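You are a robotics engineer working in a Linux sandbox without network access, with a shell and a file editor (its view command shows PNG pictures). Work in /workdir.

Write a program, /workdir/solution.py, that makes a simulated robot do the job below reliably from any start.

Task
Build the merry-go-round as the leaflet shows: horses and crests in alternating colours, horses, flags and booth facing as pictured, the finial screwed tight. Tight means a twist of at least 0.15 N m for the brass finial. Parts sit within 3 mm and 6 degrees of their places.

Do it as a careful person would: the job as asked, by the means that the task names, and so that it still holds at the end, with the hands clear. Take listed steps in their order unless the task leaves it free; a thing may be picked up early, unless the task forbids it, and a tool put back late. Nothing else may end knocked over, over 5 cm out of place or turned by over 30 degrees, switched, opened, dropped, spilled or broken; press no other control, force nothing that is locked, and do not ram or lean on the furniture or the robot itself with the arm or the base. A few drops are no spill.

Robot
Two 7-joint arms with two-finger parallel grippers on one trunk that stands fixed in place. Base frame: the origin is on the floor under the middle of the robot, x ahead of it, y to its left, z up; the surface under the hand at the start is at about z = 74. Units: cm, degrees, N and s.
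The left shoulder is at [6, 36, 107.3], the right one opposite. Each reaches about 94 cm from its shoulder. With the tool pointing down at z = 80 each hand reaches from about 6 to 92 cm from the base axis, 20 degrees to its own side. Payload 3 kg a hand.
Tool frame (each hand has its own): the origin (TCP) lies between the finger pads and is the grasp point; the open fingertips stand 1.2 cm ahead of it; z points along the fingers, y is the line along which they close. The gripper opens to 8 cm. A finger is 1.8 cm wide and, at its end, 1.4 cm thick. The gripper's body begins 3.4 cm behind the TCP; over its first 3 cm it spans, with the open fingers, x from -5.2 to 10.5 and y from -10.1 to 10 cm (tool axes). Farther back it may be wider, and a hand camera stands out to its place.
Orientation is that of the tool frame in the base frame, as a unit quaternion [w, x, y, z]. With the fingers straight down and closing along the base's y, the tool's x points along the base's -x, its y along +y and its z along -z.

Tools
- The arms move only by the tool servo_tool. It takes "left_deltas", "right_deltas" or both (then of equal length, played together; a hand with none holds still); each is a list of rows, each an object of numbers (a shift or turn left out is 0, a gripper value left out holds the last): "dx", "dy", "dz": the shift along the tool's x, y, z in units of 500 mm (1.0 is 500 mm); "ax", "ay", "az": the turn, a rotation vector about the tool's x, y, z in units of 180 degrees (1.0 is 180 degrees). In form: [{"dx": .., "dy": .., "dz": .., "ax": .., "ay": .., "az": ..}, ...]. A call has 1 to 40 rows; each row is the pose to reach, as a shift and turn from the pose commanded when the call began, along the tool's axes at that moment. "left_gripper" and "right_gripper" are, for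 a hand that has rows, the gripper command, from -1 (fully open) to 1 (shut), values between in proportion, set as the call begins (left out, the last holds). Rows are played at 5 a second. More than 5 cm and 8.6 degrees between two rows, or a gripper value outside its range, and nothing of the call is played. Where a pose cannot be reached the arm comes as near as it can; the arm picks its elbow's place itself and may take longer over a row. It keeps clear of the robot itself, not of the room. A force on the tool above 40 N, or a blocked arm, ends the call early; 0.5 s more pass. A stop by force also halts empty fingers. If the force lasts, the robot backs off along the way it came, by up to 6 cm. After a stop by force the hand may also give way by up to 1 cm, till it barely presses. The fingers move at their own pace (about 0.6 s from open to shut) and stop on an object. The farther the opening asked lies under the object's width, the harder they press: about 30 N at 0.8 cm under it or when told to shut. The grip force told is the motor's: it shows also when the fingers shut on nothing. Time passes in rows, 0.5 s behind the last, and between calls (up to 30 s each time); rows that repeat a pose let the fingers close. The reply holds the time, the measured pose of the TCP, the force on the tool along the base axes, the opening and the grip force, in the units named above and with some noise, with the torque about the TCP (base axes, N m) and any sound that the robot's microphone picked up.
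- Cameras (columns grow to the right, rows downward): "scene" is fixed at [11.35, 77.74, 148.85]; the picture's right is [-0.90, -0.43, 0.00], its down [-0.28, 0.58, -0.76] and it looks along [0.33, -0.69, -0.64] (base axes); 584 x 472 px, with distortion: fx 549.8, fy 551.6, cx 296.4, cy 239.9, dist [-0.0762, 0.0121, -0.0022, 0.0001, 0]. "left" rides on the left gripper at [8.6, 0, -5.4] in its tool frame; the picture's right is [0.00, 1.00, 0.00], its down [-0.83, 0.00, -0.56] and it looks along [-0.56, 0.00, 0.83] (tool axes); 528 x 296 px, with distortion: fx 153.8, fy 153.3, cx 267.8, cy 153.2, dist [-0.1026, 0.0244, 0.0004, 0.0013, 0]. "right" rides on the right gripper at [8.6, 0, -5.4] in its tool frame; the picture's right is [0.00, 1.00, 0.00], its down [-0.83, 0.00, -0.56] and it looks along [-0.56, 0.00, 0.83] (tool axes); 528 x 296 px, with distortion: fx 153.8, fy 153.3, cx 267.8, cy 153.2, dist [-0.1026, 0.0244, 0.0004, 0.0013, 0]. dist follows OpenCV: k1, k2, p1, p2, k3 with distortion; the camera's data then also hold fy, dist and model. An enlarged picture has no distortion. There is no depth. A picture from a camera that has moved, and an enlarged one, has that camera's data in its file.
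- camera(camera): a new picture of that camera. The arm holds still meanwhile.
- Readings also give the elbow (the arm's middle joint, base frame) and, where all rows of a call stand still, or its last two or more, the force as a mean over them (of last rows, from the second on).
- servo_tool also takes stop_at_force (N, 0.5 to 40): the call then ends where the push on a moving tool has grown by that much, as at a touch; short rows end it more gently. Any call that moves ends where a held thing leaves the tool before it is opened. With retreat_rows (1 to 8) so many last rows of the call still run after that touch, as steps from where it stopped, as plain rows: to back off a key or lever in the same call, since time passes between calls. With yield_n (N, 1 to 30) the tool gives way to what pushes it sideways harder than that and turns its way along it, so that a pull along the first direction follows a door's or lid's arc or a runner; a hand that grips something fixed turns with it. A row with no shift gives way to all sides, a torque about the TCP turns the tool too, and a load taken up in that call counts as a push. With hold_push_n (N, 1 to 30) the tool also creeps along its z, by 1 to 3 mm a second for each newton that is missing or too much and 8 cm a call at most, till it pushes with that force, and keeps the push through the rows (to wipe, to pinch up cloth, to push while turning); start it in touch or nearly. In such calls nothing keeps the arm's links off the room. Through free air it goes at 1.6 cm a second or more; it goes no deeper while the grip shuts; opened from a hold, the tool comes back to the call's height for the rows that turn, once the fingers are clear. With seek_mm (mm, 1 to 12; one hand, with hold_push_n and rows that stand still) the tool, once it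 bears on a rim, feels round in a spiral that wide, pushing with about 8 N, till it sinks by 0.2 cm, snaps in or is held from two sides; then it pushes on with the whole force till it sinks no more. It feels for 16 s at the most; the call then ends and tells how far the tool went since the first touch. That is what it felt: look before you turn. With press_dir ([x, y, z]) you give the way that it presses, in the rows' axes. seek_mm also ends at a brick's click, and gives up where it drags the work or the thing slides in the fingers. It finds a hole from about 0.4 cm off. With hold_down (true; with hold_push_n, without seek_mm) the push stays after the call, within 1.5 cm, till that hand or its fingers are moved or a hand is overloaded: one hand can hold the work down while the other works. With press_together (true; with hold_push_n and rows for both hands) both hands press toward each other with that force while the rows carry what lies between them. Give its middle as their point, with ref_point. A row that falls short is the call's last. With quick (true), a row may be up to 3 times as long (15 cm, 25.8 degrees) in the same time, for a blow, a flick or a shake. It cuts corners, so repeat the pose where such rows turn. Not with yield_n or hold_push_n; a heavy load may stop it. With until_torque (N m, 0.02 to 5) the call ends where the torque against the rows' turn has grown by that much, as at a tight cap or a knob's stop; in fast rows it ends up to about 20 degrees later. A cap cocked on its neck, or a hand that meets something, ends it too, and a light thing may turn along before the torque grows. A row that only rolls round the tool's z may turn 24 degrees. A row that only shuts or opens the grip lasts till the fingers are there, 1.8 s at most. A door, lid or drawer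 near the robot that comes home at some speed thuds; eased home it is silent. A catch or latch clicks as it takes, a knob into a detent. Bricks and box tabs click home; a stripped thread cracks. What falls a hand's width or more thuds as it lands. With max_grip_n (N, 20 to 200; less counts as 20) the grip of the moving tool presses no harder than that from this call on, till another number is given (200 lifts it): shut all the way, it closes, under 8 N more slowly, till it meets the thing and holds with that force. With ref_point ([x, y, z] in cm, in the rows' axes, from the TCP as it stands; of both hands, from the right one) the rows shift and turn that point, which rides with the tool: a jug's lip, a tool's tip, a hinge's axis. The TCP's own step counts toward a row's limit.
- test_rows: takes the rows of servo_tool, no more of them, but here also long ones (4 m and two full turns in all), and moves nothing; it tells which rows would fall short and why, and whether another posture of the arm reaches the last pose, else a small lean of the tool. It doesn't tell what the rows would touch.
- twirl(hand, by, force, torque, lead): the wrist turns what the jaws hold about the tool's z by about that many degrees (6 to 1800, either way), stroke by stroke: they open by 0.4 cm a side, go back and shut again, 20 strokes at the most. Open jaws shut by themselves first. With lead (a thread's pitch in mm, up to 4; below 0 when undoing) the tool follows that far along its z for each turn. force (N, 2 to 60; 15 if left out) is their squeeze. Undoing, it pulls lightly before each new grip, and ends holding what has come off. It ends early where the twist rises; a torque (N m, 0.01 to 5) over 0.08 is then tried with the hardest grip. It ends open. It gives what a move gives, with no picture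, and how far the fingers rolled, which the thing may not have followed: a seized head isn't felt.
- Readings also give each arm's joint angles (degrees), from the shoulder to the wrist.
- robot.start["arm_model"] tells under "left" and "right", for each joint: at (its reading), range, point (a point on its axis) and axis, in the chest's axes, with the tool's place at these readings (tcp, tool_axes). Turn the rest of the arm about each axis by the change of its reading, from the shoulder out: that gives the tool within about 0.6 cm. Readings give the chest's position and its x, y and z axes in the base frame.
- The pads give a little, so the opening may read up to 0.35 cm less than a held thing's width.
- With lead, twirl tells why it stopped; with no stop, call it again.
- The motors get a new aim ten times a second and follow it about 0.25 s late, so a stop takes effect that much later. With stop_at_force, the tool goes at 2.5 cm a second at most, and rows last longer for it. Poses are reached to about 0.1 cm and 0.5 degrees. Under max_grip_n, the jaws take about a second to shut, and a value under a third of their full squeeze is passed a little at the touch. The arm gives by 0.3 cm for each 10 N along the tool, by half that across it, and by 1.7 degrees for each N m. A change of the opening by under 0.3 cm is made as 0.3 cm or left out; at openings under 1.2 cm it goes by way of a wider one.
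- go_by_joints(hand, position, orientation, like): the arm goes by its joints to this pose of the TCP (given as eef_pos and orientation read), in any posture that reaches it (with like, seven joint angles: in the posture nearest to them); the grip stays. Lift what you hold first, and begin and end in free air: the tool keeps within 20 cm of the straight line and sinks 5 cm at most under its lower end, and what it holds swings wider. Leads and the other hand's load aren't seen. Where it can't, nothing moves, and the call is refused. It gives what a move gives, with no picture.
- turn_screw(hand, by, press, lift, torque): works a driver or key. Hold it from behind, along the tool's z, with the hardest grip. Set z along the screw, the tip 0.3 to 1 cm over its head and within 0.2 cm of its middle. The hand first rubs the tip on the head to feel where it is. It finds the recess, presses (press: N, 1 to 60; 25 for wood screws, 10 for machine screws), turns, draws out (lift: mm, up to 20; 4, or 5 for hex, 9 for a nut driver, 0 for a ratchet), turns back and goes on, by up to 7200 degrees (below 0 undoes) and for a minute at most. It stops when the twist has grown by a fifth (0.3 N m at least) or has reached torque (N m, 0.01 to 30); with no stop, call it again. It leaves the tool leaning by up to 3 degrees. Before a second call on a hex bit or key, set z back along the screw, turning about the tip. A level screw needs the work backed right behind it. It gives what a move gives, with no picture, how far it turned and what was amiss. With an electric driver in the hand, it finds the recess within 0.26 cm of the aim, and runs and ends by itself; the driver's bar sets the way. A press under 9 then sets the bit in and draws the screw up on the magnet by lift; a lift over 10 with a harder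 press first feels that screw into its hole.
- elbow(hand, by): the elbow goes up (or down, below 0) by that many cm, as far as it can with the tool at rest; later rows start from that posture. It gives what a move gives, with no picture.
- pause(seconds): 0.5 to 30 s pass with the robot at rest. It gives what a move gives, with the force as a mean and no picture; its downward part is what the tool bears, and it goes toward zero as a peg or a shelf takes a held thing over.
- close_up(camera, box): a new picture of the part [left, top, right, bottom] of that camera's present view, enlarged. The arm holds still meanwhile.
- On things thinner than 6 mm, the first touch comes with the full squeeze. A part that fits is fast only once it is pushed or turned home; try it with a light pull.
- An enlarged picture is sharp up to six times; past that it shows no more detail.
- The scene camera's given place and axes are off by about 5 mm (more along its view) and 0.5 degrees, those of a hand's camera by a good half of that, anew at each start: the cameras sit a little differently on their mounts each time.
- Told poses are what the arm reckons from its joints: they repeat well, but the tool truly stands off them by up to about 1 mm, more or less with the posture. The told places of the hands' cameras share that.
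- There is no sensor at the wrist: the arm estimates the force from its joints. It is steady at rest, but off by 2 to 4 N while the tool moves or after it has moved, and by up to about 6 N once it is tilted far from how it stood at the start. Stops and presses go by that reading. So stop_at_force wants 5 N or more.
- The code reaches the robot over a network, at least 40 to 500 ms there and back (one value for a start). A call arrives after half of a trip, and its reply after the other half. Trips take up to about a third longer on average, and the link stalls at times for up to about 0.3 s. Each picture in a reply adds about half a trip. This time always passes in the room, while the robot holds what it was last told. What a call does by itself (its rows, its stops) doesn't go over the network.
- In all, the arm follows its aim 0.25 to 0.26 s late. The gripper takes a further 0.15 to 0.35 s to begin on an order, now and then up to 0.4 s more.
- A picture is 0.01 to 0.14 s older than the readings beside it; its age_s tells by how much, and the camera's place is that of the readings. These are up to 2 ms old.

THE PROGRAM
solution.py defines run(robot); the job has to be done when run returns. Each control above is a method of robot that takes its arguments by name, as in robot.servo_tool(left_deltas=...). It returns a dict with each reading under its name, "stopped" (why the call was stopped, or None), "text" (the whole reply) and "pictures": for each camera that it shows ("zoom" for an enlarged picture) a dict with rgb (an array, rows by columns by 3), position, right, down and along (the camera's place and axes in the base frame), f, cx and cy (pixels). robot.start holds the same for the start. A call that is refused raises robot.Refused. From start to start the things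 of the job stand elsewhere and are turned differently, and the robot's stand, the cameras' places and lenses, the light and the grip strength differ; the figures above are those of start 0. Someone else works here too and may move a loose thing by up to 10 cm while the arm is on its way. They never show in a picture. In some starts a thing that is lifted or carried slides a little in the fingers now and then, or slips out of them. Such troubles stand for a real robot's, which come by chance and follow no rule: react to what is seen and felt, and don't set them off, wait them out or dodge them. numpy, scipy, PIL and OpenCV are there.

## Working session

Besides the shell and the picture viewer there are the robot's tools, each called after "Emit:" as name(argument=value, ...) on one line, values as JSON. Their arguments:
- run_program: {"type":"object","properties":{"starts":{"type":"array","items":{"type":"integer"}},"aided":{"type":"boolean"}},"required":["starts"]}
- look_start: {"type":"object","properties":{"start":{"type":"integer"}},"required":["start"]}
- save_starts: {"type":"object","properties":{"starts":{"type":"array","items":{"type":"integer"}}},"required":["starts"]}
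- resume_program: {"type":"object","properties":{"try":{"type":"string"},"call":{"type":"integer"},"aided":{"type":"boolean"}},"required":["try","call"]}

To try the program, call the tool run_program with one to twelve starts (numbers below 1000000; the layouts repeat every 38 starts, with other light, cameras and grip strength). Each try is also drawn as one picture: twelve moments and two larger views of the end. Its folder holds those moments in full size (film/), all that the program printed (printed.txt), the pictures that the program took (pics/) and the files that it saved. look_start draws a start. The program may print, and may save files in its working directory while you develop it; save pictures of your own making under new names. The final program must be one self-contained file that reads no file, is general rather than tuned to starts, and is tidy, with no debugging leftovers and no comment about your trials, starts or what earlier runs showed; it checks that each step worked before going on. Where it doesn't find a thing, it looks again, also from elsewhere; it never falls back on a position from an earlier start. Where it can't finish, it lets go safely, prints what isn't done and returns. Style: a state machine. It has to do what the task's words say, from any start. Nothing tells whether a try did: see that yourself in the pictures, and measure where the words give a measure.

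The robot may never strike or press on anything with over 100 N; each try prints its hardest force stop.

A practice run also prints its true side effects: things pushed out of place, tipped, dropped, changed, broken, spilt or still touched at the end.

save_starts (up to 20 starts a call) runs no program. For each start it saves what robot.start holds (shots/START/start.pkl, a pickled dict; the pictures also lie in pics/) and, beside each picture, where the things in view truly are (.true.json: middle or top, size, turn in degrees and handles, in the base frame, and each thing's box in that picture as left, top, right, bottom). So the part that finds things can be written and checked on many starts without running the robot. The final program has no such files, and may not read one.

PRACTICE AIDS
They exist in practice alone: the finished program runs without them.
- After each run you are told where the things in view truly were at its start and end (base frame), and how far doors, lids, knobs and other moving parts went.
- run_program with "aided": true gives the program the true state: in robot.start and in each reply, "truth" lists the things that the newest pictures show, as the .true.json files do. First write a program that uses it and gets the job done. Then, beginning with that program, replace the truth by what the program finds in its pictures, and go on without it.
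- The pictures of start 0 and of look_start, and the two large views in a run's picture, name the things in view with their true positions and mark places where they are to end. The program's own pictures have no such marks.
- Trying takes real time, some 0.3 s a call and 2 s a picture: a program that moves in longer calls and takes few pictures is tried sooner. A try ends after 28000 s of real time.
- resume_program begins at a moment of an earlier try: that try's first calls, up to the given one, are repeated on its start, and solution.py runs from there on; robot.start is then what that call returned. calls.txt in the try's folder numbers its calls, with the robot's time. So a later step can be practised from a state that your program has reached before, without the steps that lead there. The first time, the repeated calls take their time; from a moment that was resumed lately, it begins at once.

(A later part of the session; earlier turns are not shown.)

Emit:
run_program(starts=[61,63,26,27,28,29,30,31,32,33,34,36])

```text
start 61: the program ran to its end; ended at 583 s after 294 calls; force stops 0; side effects: none; picture: runs/030_start61/film.png
truly, at the start (base frame, cm): fairground plinth middle [57.0, 7.3, 76.9], turned 61.0 degrees; round platform middle [72.3, 42.3, 75.8], turned -163.0 degrees; carousel horse middle [52.5, 47.8, 78.6], turned -91.0 degrees; carousel horse middle [47.2, 40.9, 78.6], turned -91.0 degrees; carousel horse middle [69.3, 28.6, 78.6], turned -91.0 degrees; carousel horse middle [47.3, 47.9, 78.6], turned -91.0 degrees; carousel horse middle [64.7, 28.6, 78.6], turned -91.0 degrees; carousel horse middle [60.1, 28.7, 78.6], turned -91.0 degrees; centre column middle [53.5, -24.7, 80.3], turned 10.0 degrees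; upper deck middle [73.7, -30.3, 75.5], turned -98.0 degrees; painted crest middle [47.5, -13.2, 76.3], turned -90.0 degrees; painted crest middle [52.1, -13.2, 76.3], turned -90.0 degrees; painted crest middle [61.3, -13.2, 76.3], turned -90.0 degrees; painted crest middle [56.7, -13.2, 76.3], turned -90.0 degrees; painted crest middle [65.9, -13.2, 76.3], turned -90.0 degrees; painted crest middle [70.5, -13.2, 76.3], turned -90.0 degrees
truly, at the end (base frame, cm): fairground plinth middle [57.0, 7.3, 76.9], turned -90.0 degrees; round platform middle [58.7, 7.3, 77.3], turned -150.0 degrees; carousel horse middle [61.4, 12.0, 80.7], turned 150.0 degrees; carousel horse middle [56.0, 2.6, 80.7], turned -30.0 degrees; carousel horse middle [61.5, 2.7, 80.7], turned 30.0 degrees; carousel horse middle [64.1, 7.4, 80.7], turned 90.0 degrees; carousel horse middle [53.3, 7.2, 80.7], turned -90.0 degrees; carousel horse middle [55.1, 17.1, 75.5], turned -40.0 degrees; centre column middle [53.5, -24.7, 80.3], turned 10.0 degrees; upper deck middle [73.7, -30.3, 75.5], turned -98.0 degrees; painted crest middle [47.5, -13.2, 76.3], turned -90.0 degrees; painted crest middle [52.1, -13.2, 76.3], turned -90.0 degrees; painted crest middle [61.3, -13.2, 76.3], turned -90.0 degrees; painted crest middle [56.7, -13.2, 76.3], turned -90.0 degrees; painted crest middle [65.9, -13.2, 76.3], turned -90.0 degrees; painted crest middle [70.5, -13.2, 76.3], turned -90.0 degrees
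SKIP brown horse
CRASH  call last):
  File "solution.py", line 2320, in run
    try: state=getattr(job,state.name.lower())()
               ~~~~~~~~~~~~~~~~~~~~~~~~~~~~~~~^^
  File "solution.py", line 2183, in inspect
    arm = self.move.arm
          ^^^^^^^^^^^^^
AttributeError: 'NoneType' object has no attribute 'arm'

Not done: column, upper deck, blue crest, teal crest, blue crest, teal crest, blue crest, teal crest, canopy, finial, booth, flag, flag
seated 6 attempts 2121110000000000000 calls 294 real 591 cpu 90

start 63: the program ran to its end; ended at 2561 s after 1395 calls; force stops 0; side effects: none; picture: runs/030_start63/film.png
truly, at the start (base frame, cm): fairground plinth middle [61.8, 7.4, 76.9], turned 5.0 degrees; round platform middle [70.0, 48.9, 75.8], turned -115.0 degrees; carousel horse middle [53.2, 48.0, 78.6], turned -97.0 degrees; carousel horse middle [47.3, 41.7, 78.6], turned -97.0 degrees; carousel horse middle [68.0, 27.2, 78.6], turned -97.0 degrees; carousel horse middle [48.1, 48.6, 78.6], turned -97.0 degrees; carousel horse middle [63.4, 27.7, 78.6], turned -97.0 degrees; carousel horse middle [58.8, 28.3, 78.6], turned -97.0 degrees; centre column middle [54.3, -18.9, 80.3], turned -108.0 degrees; upper deck middle [69.7, -26.6, 75.5], turned 24.0 degrees; painted crest middle [47.0, -11.8, 76.3], turned -86.0 degrees; painted crest middle [51.6, -11.5, 76.3], turned -86.0 degrees; painted crest middle [60.7, -10.9, 76.3], turned -86.0 degrees; painted crest middle [56.2, -11.2, 76.3], turned -86.0 degrees; painted crest middle [65.3, -10.6, 76.3], turned -86.0 degrees; painted crest middle [69.9, -10.3, 76.3], turned -86.0 degrees
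truly, at the end (base frame, cm): fairground plinth middle [52.8, 11.1, 76.9], turned -90.0 degrees; round platform middle [54.5, 11.1, 77.3], turned -89.0 degrees; carousel horse middle [57.0, 15.9, 80.7], turned 151.0 degrees; carousel horse middle [59.8, 11.3, 80.7], turned 91.0 degrees; carousel horse middle [57.3, 6.5, 80.7], turned 31.0 degrees; carousel horse middle [51.6, 15.7, 80.7], turned -149.0 degrees; carousel horse middle [49.1, 10.9, 80.7], turned -89.0 degrees; carousel horse middle [52.0, 6.3, 80.7], turned -29.0 degrees; centre column middle [54.4, 11.1, 84.0], turned -90.0 degrees; upper deck middle [54.4, 11.1, 85.6], turned 30.0 degrees; painted crest middle [47.6, 11.0, 86.9], turned -90.0 degrees; painted crest middle [51.1, 5.2, 86.9], turned 150.0 degrees; painted crest middle [57.8, 5.2, 86.9], turned 30.0 degrees; painted crest middle [61.2, 11.1, 86.9], turned -90.0 degrees; painted crest middle [57.8, 17.0, 86.9], turned -30.0 degrees; painted crest middle [51.0, 17.0, 86.9], turned -150.0 degrees
Not done: finial, booth, flag, flag
seated 16 attempts 321111121111111110000 calls 1395 real 2404 cpu 636

start 26: the program ran to its end; ended at 1920 s after 1098 calls; force stops 0; side effects: mg booth on the floor; picture: runs/030_start26/film.png
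truly, at the start (base frame, cm): fairground plinth middle [53.2, 3.0, 76.9], turned 159.0 degrees; round platform middle [61.2, 44.0, 75.8], turned 131.0 degrees; carousel horse middle [45.3, 42.1, 78.6], turned -93.0 degrees; carousel horse middle [39.8, 35.4, 78.6], turned -93.0 degrees; carousel horse middle [61.4, 22.4, 78.6], turned -93.0 degrees; carousel horse middle [40.1, 42.4, 78.6], turned -93.0 degrees; carousel horse middle [56.8, 22.6, 78.6], turned -93.0 degrees; carousel horse middle [52.2, 22.8, 78.6], turned -93.0 degrees; centre column middle [46.3, -28.4, 80.3], turned 0.0 degrees; upper deck middle [67.0, -35.0, 75.5], turned -82.0 degrees; painted crest middle [42.1, -19.5, 76.3], turned -90.0 degrees; painted crest middle [46.7, -19.5, 76.3], turned -90.0 degrees; painted crest middle [55.9, -19.6, 76.3], turned -90.0 degrees; painted crest middle [51.3, -19.5, 76.3], turned -90.0 degrees; painted crest middle [60.5, -19.6, 76.3], turned -90.0 degrees; painted crest middle [65.1, -19.7, 76.3], turned -90.0 degrees
truly, at the end (base frame, cm): fairground plinth middle [53.3, 3.0, 76.9], turned -90.0 degrees; round platform middle [55.0, 3.0, 77.3], turned 149.0 degrees; carousel horse middle [57.8, 7.7, 80.7], turned 149.0 degrees; carousel horse middle [52.4, 7.7, 80.7], turned -151.0 degrees; carousel horse middle [57.7, -1.7, 80.7], turned 29.0 degrees; carousel horse middle [60.4, 2.9, 80.7], turned 89.0 degrees; carousel horse middle [49.6, 3.0, 80.7], turned -91.0 degrees; carousel horse middle [52.3, -1.7, 80.7], turned -31.0 degrees; centre column middle [55.0, 3.0, 84.0], turned 28.0 degrees; upper deck middle [55.0, 3.0, 85.6], turned -93.0 degrees; painted crest middle [48.2, 3.2, 86.9], turned -93.0 degrees; painted crest middle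 [51.2, -2.9, 86.9], turned 147.0 degrees; painted crest middle [58.1, -3.1, 86.9], turned -153.0 degrees; painted crest middle [61.8, 2.7, 86.9], turned -93.0 degrees; painted crest middle [58.7, 8.7, 86.9], turned 147.0 degrees; painted crest middle [51.8, 9.1, 86.9], turned -153.0 degrees
SKIP booth
The merry-go-round is built and its finial is tight.
seated 19 attempts 2111111211111111411 calls 1098 real 2076 cpu 389

start 27: the program ran to its end; ended at 3570 s after 1947 calls; force stops 0; side effects: none; picture: runs/030_start27/film.png
truly, at the start (base frame, cm): fairground plinth middle [62.7, 13.7, 76.9], turned -99.0 degrees; round platform middle [74.5, 56.0, 75.8], turned -51.0 degrees; carousel horse middle [56.8, 54.1, 78.6], turned -94.0 degrees; carousel horse middle [51.1, 47.5, 78.6], turned -94.0 degrees; carousel horse middle [72.4, 33.9, 78.6], turned -94.0 degrees; carousel horse middle [51.6, 54.4, 78.6], turned -94.0 degrees; carousel horse middle [67.8, 34.2, 78.6], turned -94.0 degrees; carousel horse middle [63.2, 34.6, 78.6], turned -94.0 degrees; centre column middle [53.3, -12.6, 80.3], turned -97.0 degrees; upper deck middle [72.4, -23.7, 75.5], turned 31.0 degrees; painted crest middle [52.3, -3.8, 76.3], turned -97.0 degrees; painted crest middle [56.9, -4.4, 76.3], turned -97.0 degrees; painted crest middle [66.0, -5.5, 76.3], turned -97.0 degrees; painted crest middle [61.5, -5.0, 76.3], turned -97.0 degrees; painted crest middle [70.6, -6.1, 76.3], turned -97.0 degrees; painted crest middle [75.2, -6.6, 76.3], turned -97.0 degrees
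truly, at the end (base frame, cm): fairground plinth middle [56.8, 9.6, 76.9], turned -90.0 degrees; round platform middle [58.4, 9.6, 77.3], turned -90.0 degrees; carousel horse middle [61.1, 14.3, 80.7], turned 150.0 degrees; carousel horse middle [55.9, 4.8, 80.7], turned -29.0 degrees; carousel horse middle [61.2, 4.9, 80.7], turned 31.0 degrees; carousel horse middle [55.7, 14.2, 80.7], turned -150.0 degrees; carousel horse middle [53.1, 9.5, 80.7], turned -89.0 degrees; carousel horse middle [63.8, 9.7, 80.7], turned 90.0 degrees; centre column middle [58.5, 9.6, 84.0], turned -92.0 degrees; upper deck middle [58.5, 9.6, 85.6], turned 28.0 degrees; painted crest middle [51.7, 9.8, 86.9], turned -92.0 degrees; painted crest middle [54.8, 3.9, 86.9], turned 148.0 degrees; painted crest middle [60.8, -7.6, 76.3], turned -3.0 degrees; painted crest middle [60.3, -4.2, 76.4], turned -95.0 degrees; painted crest middle [61.7, 3.6, 86.9], turned -152.0 degrees; painted crest middle [68.3, -5.0, 75.5], turned -37.0 degrees
SKIP teal crest
SKIP blue crest
SKIP teal crest
Not done: booth, flag, flag
seated 14 attempts 41111112111212100 calls 1947 real 3601 cpu 1187

start 28: the program ran to its end; ended at 1720 s after 972 calls; force stops 0; side effects: none; picture: runs/030_start28/film.png
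truly, at the start (base frame, cm): fairground plinth middle [50.8, 9.8, 76.9], turned 0.0 degrees; round platform middle [58.2, 53.0, 75.8], turned -166.0 degrees; carousel horse middle [43.2, 51.0, 78.6], turned -91.0 degrees; carousel horse middle [37.8, 44.1, 78.6], turned -91.0 degrees; carousel horse middle [59.7, 31.6, 78.6], turned -91.0 degrees; carousel horse middle [38.0, 51.1, 78.6], turned -91.0 degrees; carousel horse middle [55.1, 31.7, 78.6], turned -91.0 degrees; carousel horse middle [50.5, 31.8, 78.6], turned -91.0 degrees; centre column middle [39.5, -16.8, 80.3], turned -90.0 degrees; upper deck middle [63.1, -26.0, 75.5], turned -171.0 degrees; painted crest middle [37.5, -8.2, 76.3], turned -90.0 degrees; painted crest middle [42.1, -8.2, 76.3], turned -90.0 degrees; painted crest middle [51.3, -8.2, 76.3], turned -90.0 degrees; painted crest middle [46.7, -8.2, 76.3], turned -90.0 degrees; painted crest middle [55.9, -8.2, 76.3], turned -90.0 degrees; painted crest middle [60.5, -8.2, 76.3], turned -90.0 degrees
truly, at the end (base frame, cm): fairground plinth middle [50.9, 9.9, 76.9], turned -90.0 degrees; round platform middle [52.6, 9.9, 77.3], turned -149.0 degrees; carousel horse middle [55.1, 14.6, 80.7], turned 151.0 degrees; carousel horse middle [49.7, 14.5, 80.7], turned -149.0 degrees; carousel horse middle [55.4, 5.3, 80.7], turned 31.0 degrees; carousel horse middle [57.9, 10.0, 80.7], turned 91.0 degrees; carousel horse middle [47.2, 9.7, 80.7], turned -89.0 degrees; carousel horse middle [50.0, 5.2, 80.7], turned -29.0 degrees; centre column middle [52.6, 9.9, 84.0], turned -90.0 degrees; upper deck middle [52.6, 9.9, 85.6], turned -150.0 degrees; painted crest middle [46.0, 9.9, 86.9], turned 90.0 degrees; painted crest middle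 [49.1, 3.9, 86.9], turned 150.0 degrees; painted crest middle [55.9, 4.2, 86.9], turned -150.0 degrees; painted crest middle [59.4, 9.9, 86.9], turned -90.0 degrees; painted crest middle [56.0, 15.8, 86.9], turned 150.0 degrees; painted crest middle [49.3, 15.7, 86.9], turned 30.0 degrees
The merry-go-round is built and its finial is tight.
seated 20 attempts 31111111121111212325 calls 972 real 1711 cpu 194

start 29: the program ran to its end; ended at 1450 s after 751 calls; force stops 0; side effects: none; picture: runs/030_start29/film.png
truly, at the start (base frame, cm): fairground plinth middle [60.4, 3.2, 76.9], turned 111.0 degrees; round platform middle [63.1, 42.7, 75.8], turned -86.0 degrees; carousel horse middle [51.2, 46.6, 78.6], turned -86.0 degrees; carousel horse middle [46.5, 39.3, 78.6], turned -86.0 degrees; carousel horse middle [69.4, 28.7, 78.6], turned -86.0 degrees; carousel horse middle [46.0, 46.3, 78.6], turned -86.0 degrees; carousel horse middle [64.8, 28.5, 78.6], turned -86.0 degrees; carousel horse middle [60.2, 28.2, 78.6], turned -86.0 degrees; centre column middle [49.4, -23.6, 80.3], turned -88.0 degrees; upper deck middle [73.7, -33.2, 75.5], turned 95.0 degrees; painted crest middle [47.1, -15.1, 76.3], turned -88.0 degrees; painted crest middle [51.7, -14.9, 76.3], turned -88.0 degrees; painted crest middle [60.9, -14.5, 76.3], turned -88.0 degrees; painted crest middle [56.3, -14.7, 76.3], turned -88.0 degrees; painted crest middle [65.5, -14.3, 76.3], turned -88.0 degrees; painted crest middle [70.0, -14.1, 76.3], turned -88.0 degrees
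truly, at the end (base frame, cm): fairground plinth middle [60.3, 3.3, 76.9], turned -90.0 degrees; round platform middle [62.0, 3.3, 77.3], turned -91.0 degrees; carousel horse middle [64.7, -1.4, 80.7], turned 29.0 degrees; carousel horse middle [59.3, -1.4, 80.7], turned -31.0 degrees; carousel horse middle [64.8, 7.9, 80.7], turned 149.0 degrees; carousel horse middle [59.4, 8.0, 80.7], turned -151.0 degrees; carousel horse middle [56.6, 3.3, 80.7], turned -91.0 degrees; centre column middle [62.1, 3.3, 84.0], turned -92.0 degrees; upper deck middle [62.1, 3.2, 85.6], turned 87.0 degrees; painted crest middle [55.3, 3.6, 86.9], turned -92.0 degrees; painted crest middle [58.4, -2.5, 86.9], turned 147.0 degrees; painted crest middle [65.2, -2.8, 86.9], turned -153.0 degrees; painted crest middle [68.8, 2.9, 86.9], turned -93.0 degrees; painted crest middle [65.7, 9.0, 86.9], turned 147.0 degrees; painted crest middle [58.9, 9.3, 86.9], turned 27.0 degrees; striped roof middle [62.0, 3.2, 87.0], turned -3.0 degrees
The merry-go-round is built and its finial is tight.
seated 20 attempts 21111111211112222111 calls 751 real 1456 cpu 143

start 30: the program ran to its end; ended at 1656 s after 766 calls; force stops 0; side effects: none; picture: runs/030_start30/film.png
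truly, at the start (base frame, cm): fairground plinth middle [66.1, 8.9, 76.9], turned 83.0 degrees; round platform middle [83.0, 47.7, 75.8], turned 79.0 degrees; carousel horse middle [62.5, 49.5, 78.6], turned -91.0 degrees; carousel horse middle [57.2, 42.6, 78.6], turned -91.0 degrees; carousel horse middle [79.1, 30.1, 78.6], turned -91.0 degrees; carousel horse middle [57.3, 49.6, 78.6], turned -91.0 degrees; carousel horse middle [74.5, 30.2, 78.6], turned -91.0 degrees; carousel horse middle [69.9, 30.3, 78.6], turned -91.0 degrees; centre column middle [57.5, -19.6, 80.3], turned -91.0 degrees; upper deck middle [71.6, -28.0, 75.5], turned -1.0 degrees; painted crest middle [55.6, -11.0, 76.3], turned -91.0 degrees; painted crest middle [60.2, -11.0, 76.3], turned -91.0 degrees; painted crest middle [69.4, -11.1, 76.3], turned -91.0 degrees; painted crest middle [64.8, -11.1, 76.3], turned -91.0 degrees; painted crest middle [74.0, -11.2, 76.3], turned -91.0 degrees; painted crest middle [78.6, -11.3, 76.3], turned -91.0 degrees
truly, at the end (base frame, cm): fairground plinth middle [62.2, 2.9, 76.9], turned -90.0 degrees; round platform middle [63.9, 2.8, 77.3], turned 89.0 degrees; carousel horse middle [66.6, 7.5, 80.7], turned 149.0 degrees; carousel horse middle [61.1, -1.8, 80.7], turned -31.0 degrees; carousel horse middle [66.6, -1.9, 80.7], turned 29.0 degrees; carousel horse middle [61.3, 7.5, 80.7], turned -151.0 degrees; carousel horse middle [58.5, 2.9, 80.7], turned -91.0 degrees; centre column middle [63.9, 2.9, 84.0], turned -92.0 degrees; upper deck middle [63.9, 2.9, 85.6], turned -31.0 degrees; painted crest middle [57.1, 3.0, 86.9], turned -91.0 degrees; painted crest middle [60.5, -3.0, 86.9], turned 149.0 degrees; painted crest middle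 [67.2, -3.1, 86.9], turned -151.0 degrees; painted crest middle [60.5, 8.9, 86.9], turned -151.0 degrees; painted crest middle [67.4, 8.7, 86.9], turned 149.0 degrees; painted crest middle [70.7, 2.8, 86.9], turned -91.0 degrees; striped roof middle [63.8, 2.8, 87.0], turned 178.0 degrees
The merry-go-round is built and its finial is tight.
seated 20 attempts 21111211111113112211 calls 766 real 1618 cpu 183

start 31: the program ran to its end; ended at 1227 s after 750 calls; force stops 0; side effects: none; picture: runs/030_start31/film.png
truly, at the start (base frame, cm): fairground plinth middle [61.0, 0.8, 76.9], turned -97.0 degrees; round platform middle [60.6, 42.0, 75.8], turned 27.0 degrees; carousel horse middle [49.9, 38.0, 78.6], turned -80.0 degrees; carousel horse middle [46.0, 30.2, 78.6], turned -80.0 degrees; carousel horse middle [69.9, 22.2, 78.6], turned -80.0 degrees; carousel horse middle [44.8, 37.1, 78.6], turned -80.0 degrees; carousel horse middle [65.4, 21.4, 78.6], turned -80.0 degrees; carousel horse middle [60.9, 20.6, 78.6], turned -80.0 degrees; centre column middle [49.7, -24.7, 80.3], turned -89.0 degrees; upper deck middle [69.0, -33.2, 75.5], turned 175.0 degrees; painted crest middle [47.5, -16.1, 76.3], turned -89.0 degrees; painted crest middle [52.1, -16.0, 76.3], turned -89.0 degrees; painted crest middle [61.3, -15.9, 76.3], turned -89.0 degrees; painted crest middle [56.7, -16.0, 76.3], turned -89.0 degrees; painted crest middle [65.9, -15.8, 76.3], turned -89.0 degrees; painted crest middle [70.5, -15.7, 76.3], turned -89.0 degrees
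truly, at the end (base frame, cm): fairground plinth middle [61.0, 0.7, 76.9], turned -97.0 degrees; round platform middle [62.7, 0.5, 77.3], turned 26.0 degrees; carousel horse middle [57.3, 0.9, 80.7], turned -95.0 degrees; carousel horse middle [59.7, -4.0, 80.7], turned -34.0 degrees; carousel horse middle [65.6, 5.0, 80.7], turned 146.0 degrees; carousel horse middle [60.2, 5.4, 80.7], turned -154.0 degrees; carousel horse middle [65.1, -4.3, 80.7], turned 26.0 degrees; carousel horse middle [68.0, 0.2, 80.7], turned 86.0 degrees; centre column middle [62.7, 0.5, 84.0], turned -100.0 degrees; upper deck middle [62.7, 0.5, 85.6], turned -159.0 degrees; painted crest middle [55.9, 1.5, 86.9], turned -99.0 degrees; painted crest middle [58.4, -4.7, 86.9], turned 141.0 degrees; painted crest middle [65.1, -5.8, 86.9], turned -159.0 degrees; painted crest middle [69.4, -0.5, 86.9], turned -99.0 degrees; painted crest middle [66.9, 5.8, 86.9], turned 141.0 degrees; painted crest middle [70.6, -15.7, 76.3], turned -89.0 degrees
SKIP teal crest
SKIP booth
The merry-go-round is built and its finial is tight.
seated 18 attempts 111111311111111111 calls 750 real 1292 cpu 177

start 32: the program ran to its end; ended at 1437 s after 1189 calls; force stops 0; side effects: none; picture: runs/030_start32/film.png
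truly, at the start (base frame, cm): fairground plinth middle [52.9, -10.6, 76.9], turned -11.0 degrees; round platform middle [63.7, 35.3, 75.8], turned 149.0 degrees; carousel horse middle [48.3, 32.3, 78.6], turned -90.0 degrees; carousel horse middle [43.1, 25.3, 78.6], turned -90.0 degrees; carousel horse middle [65.2, 13.2, 78.6], turned -90.0 degrees; carousel horse middle [43.1, 32.3, 78.6], turned -90.0 degrees; carousel horse middle [60.6, 13.2, 78.6], turned -90.0 degrees; carousel horse middle [56.0, 13.2, 78.6], turned -90.0 degrees; centre column middle [43.6, -38.1, 80.3], turned -95.0 degrees; upper deck middle [61.0, -45.9, 75.5], turned -2.0 degrees; painted crest middle [42.3, -29.4, 76.3], turned -95.0 degrees; painted crest middle [46.9, -29.8, 76.3], turned -95.0 degrees; painted crest middle [56.1, -30.6, 76.3], turned -95.0 degrees; painted crest middle [51.5, -30.2, 76.3], turned -95.0 degrees; painted crest middle [60.6, -31.0, 76.3], turned -95.0 degrees; painted crest middle [65.2, -31.4, 76.3], turned -95.0 degrees
truly, at the end (base frame, cm): fairground plinth middle [53.0, -10.6, 76.9], turned -90.0 degrees; round platform middle [54.7, -10.6, 77.3], turned 150.0 degrees; carousel horse middle [57.4, -5.9, 80.7], turned 150.0 degrees; carousel horse middle [52.1, -15.3, 80.7], turned -31.0 degrees; carousel horse middle [57.5, -15.2, 80.7], turned 30.0 degrees; carousel horse middle [52.0, -6.0, 80.7], turned -150.0 degrees; carousel horse middle [49.3, -10.7, 80.7], turned -90.0 degrees; carousel horse middle [60.1, -10.6, 80.7], turned 90.0 degrees; centre column middle [54.7, -10.6, 84.0], turned -32.0 degrees; upper deck middle [54.7, -10.6, 85.6], turned 28.0 degrees; painted crest middle [47.9, -10.4, 86.9], turned -92.0 degrees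; painted crest middle [51.2, -16.3, 86.9], turned 148.0 degrees; painted crest middle [57.8, -16.5, 86.9], turned -152.0 degrees; painted crest middle [61.5, -10.8, 86.9], turned -92.0 degrees; painted crest middle [58.3, -4.7, 86.9], turned 148.0 degrees; painted crest middle [51.4, -4.7, 86.9], turned -152.0 degrees
The merry-go-round is built and its finial is tight.
seated 20 attempts 21111119111111113311 calls 1189 real 1815 cpu 236

start 33: the program ran to its end; ended at 1263 s after 614 calls; force stops 0; side effects: none; picture: runs/030_start33/film.png
truly, at the start (base frame, cm): fairground plinth middle [50.8, 5.1, 76.9], turned -84.0 degrees; round platform middle [62.1, 47.1, 75.8], turned -13.0 degrees; carousel horse middle [48.2, 47.4, 78.6], turned -90.0 degrees; carousel horse middle [43.0, 40.4, 78.6], turned -90.0 degrees; carousel horse middle [65.2, 28.4, 78.6], turned -90.0 degrees; carousel horse middle [43.0, 47.4, 78.6], turned -90.0 degrees; carousel horse middle [60.6, 28.4, 78.6], turned -90.0 degrees; carousel horse middle [56.0, 28.4, 78.6], turned -90.0 degrees; centre column middle [42.8, -26.1, 80.3], turned -81.0 degrees; upper deck middle [65.6, -30.1, 75.5], turned -117.0 degrees; painted crest middle [39.5, -17.9, 76.3], turned -81.0 degrees; painted crest middle [44.0, -17.2, 76.3], turned -81.0 degrees; painted crest middle [53.1, -15.7, 76.3], turned -81.0 degrees; painted crest middle [48.6, -16.4, 76.3], turned -81.0 degrees; painted crest middle [57.7, -15.0, 76.3], turned -81.0 degrees; painted crest middle [62.2, -14.3, 76.3], turned -81.0 degrees
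truly, at the end (base frame, cm): fairground plinth middle [50.9, 5.0, 76.9], turned -84.0 degrees; round platform middle [52.6, 5.2, 77.3], turned -22.0 degrees; carousel horse middle [54.5, 10.2, 80.7], turned 157.0 degrees; carousel horse middle [50.6, 0.2, 80.7], turned -22.0 degrees; carousel horse middle [56.0, 1.0, 80.7], turned 38.0 degrees; carousel horse middle [49.3, 9.4, 80.7], turned -142.0 degrees; carousel horse middle [47.2, 4.4, 80.7], turned -82.0 degrees; carousel horse middle [57.9, 6.0, 80.7], turned 98.0 degrees; centre column middle [52.6, 5.2, 84.0], turned -85.0 degrees; upper deck middle [52.6, 5.2, 85.6], turned -145.0 degrees; painted crest middle [45.8, 4.6, 86.9], turned -85.0 degrees; painted crest middle [49.7, -0.9, 86.9], turned 155.0 degrees; painted crest middle [55.5, 11.4, 86.9], turned -25.0 degrees; painted crest middle [59.4, 5.8, 86.9], turned -85.0 degrees; painted crest middle [56.5, -0.4, 86.9], turned 34.0 degrees; painted crest middle [48.7, 10.8, 86.9], turned 35.0 degrees
The merry-go-round is built and its finial is tight.
seated 20 attempts 11111111111111111111 calls 614 real 1270 cpu 120

start 34: the program ran to its end; ended at 1278 s after 727 calls; force stops 0; side effects: none; picture: runs/030_start34/film.png
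truly, at the start (base frame, cm): fairground plinth middle [51.3, -0.6, 76.9], turned -2.0 degrees; round platform middle [68.8, 39.2, 75.8], turned 22.0 degrees; carousel horse middle [48.8, 41.5, 78.6], turned -93.0 degrees; carousel horse middle [43.3, 34.7, 78.6], turned -93.0 degrees; carousel horse middle [64.9, 21.7, 78.6], turned -93.0 degrees; carousel horse middle [43.6, 41.7, 78.6], turned -93.0 degrees; carousel horse middle [60.3, 21.9, 78.6], turned -93.0 degrees; carousel horse middle [55.7, 22.1, 78.6], turned -93.0 degrees; centre column middle [41.2, -32.5, 80.3], turned -179.0 degrees; upper deck middle [66.6, -36.4, 75.5], turned -103.0 degrees; painted crest middle [39.9, -23.3, 76.3], turned -82.0 degrees; painted crest middle [44.4, -22.7, 76.3], turned -82.0 degrees; painted crest middle [53.6, -21.5, 76.3], turned -82.0 degrees; painted crest middle [49.0, -22.1, 76.3], turned -82.0 degrees; painted crest middle [58.1, -20.9, 76.3], turned -82.0 degrees; painted crest middle [62.7, -20.3, 76.3], turned -82.0 degrees
truly, at the end (base frame, cm): fairground plinth middle [51.3, -0.2, 76.9], turned -106.0 degrees; round platform middle [53.0, -0.7, 77.3], turned 14.0 degrees; carousel horse middle [49.2, -4.6, 80.7], turned -45.0 degrees; carousel horse middle [54.4, -5.9, 80.7], turned 15.0 degrees; carousel horse middle [51.5, 4.5, 80.7], turned -166.0 degrees; carousel horse middle [47.8, 0.6, 80.7], turned -106.0 degrees; carousel horse middle [58.2, -2.1, 80.7], turned 74.0 degrees; centre column middle [53.0, -0.7, 84.0], turned 131.0 degrees; upper deck middle [53.0, -0.7, 85.6], turned -109.0 degrees; painted crest middle [46.6, 1.6, 86.9], turned 71.0 degrees; painted crest middle [47.8, -5.1, 86.9], turned -49.0 degrees; painted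 crest middle [54.2, -7.4, 86.9], turned 10.0 degrees; painted crest middle [59.2, -2.9, 86.9], turned 71.0 degrees; painted crest middle [58.1, 3.8, 86.9], turned -49.0 degrees; painted crest middle [51.7, 6.0, 86.9], turned 10.0 degrees; striped roof middle [52.9, -0.7, 87.0], turned -19.0 degrees
The merry-go-round is built and its finial is tight.
seated 20 attempts 21111111111111113211 calls 727 real 1392 cpu 153

start 36: the program ran to its end; ended at 2249 s after 1429 calls; force stops 0; side effects: none; picture: runs/030_start36/film.png
truly, at the start (base frame, cm): fairground plinth middle [71.3, 9.5, 76.9], turned 163.0 degrees; round platform middle [81.7, 51.7, 75.8], turned -46.0 degrees; carousel horse middle [68.5, 48.5, 78.6], turned -91.0 degrees; carousel horse middle [63.2, 41.5, 78.6], turned -91.0 degrees; carousel horse middle [85.2, 29.2, 78.6], turned -91.0 degrees; carousel horse middle [63.3, 48.5, 78.6], turned -91.0 degrees; carousel horse middle [80.6, 29.3, 78.6], turned -91.0 degrees; carousel horse middle [76.0, 29.3, 78.6], turned -91.0 degrees; centre column middle [66.4, -28.4, 80.3], turned -171.0 degrees; upper deck middle [83.3, -29.7, 75.5], turned -122.0 degrees; painted crest middle [62.5, -13.2, 76.3], turned -90.0 degrees; painted crest middle [67.1, -13.2, 76.3], turned -90.0 degrees; painted crest middle [76.3, -13.2, 76.3], turned -90.0 degrees; painted crest middle [71.7, -13.2, 76.3], turned -90.0 degrees; painted crest middle [80.9, -13.2, 76.3], turned -90.0 degrees; painted crest middle [85.5, -13.2, 76.3], turned -90.0 degrees
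truly, at the end (base frame, cm): fairground plinth middle [67.4, 3.6, 76.9], turned -90.0 degrees; round platform middle [69.1, 3.6, 77.3], turned -30.0 degrees; carousel horse middle [63.7, 3.6, 80.7], turned -90.0 degrees; carousel horse middle [74.5, 3.6, 80.7], turned 90.0 degrees; carousel horse middle [71.8, 8.3, 80.7], turned 150.0 degrees; carousel horse middle [66.4, 8.3, 80.7], turned -150.0 degrees; carousel horse middle [71.9, -1.1, 80.7], turned 30.0 degrees; carousel horse middle [66.4, -1.1, 80.7], turned -30.0 degrees; centre column middle [69.1, 3.6, 84.0], turned -150.0 degrees; upper deck middle [69.1, 3.6, 85.6], turned -89.0 degrees; painted crest middle [62.3, 3.4, 86.9], turned 91.0 degrees; painted crest middle [65.9, -2.4, 86.9], turned 151.0 degrees; painted crest middle [72.7, -2.2, 86.9], turned -149.0 degrees; painted crest middle [65.6, 9.4, 86.9], turned -149.0 degrees; painted crest middle [72.4, 9.6, 86.9], turned 151.0 degrees; painted crest middle [75.9, 3.7, 86.9], turned 91.0 degrees
Not done: finial, booth, flag, flag
seated 16 attempts 3111121212112312f000 calls 1429 real 2249 cpu 567
```

```bash
cd /workdir; ls; wc -l src/*.py dev/tail.py; cat dev/cfg.txt; ls runs | tail -15
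```

```text
data
dev
old
pics
runs
shots
solution.py
src
start0
    20 src/00_head.py
   230 src/10_geo.py
   231 src/15_parts.py
   302 src/20_fit.py
   239 src/30_arm.py
   316 src/40_world.py
   364 src/50_plan.py
   513 src/60_job.py
   124 dev/tail.py
  2339 total
{'limit':3600,'skip':8,'drops':{61:{2:0.5,10:0.3},63:{1:0.6,18:0.3},26:{7:0.3,17:0.4},27:{0:0.4,11:0.6},28:{16:0.3,19:0.6},29:{8:0.3,15:0.3},30:{5:0.92,13:0.9}}}
028_start79
029_start23
029_start25
030_start26
030_start27
030_start28
030_start29
030_start30
030_start31
030_start32
030_start33
030_start34
030_start36
030_start61
030_start63
```

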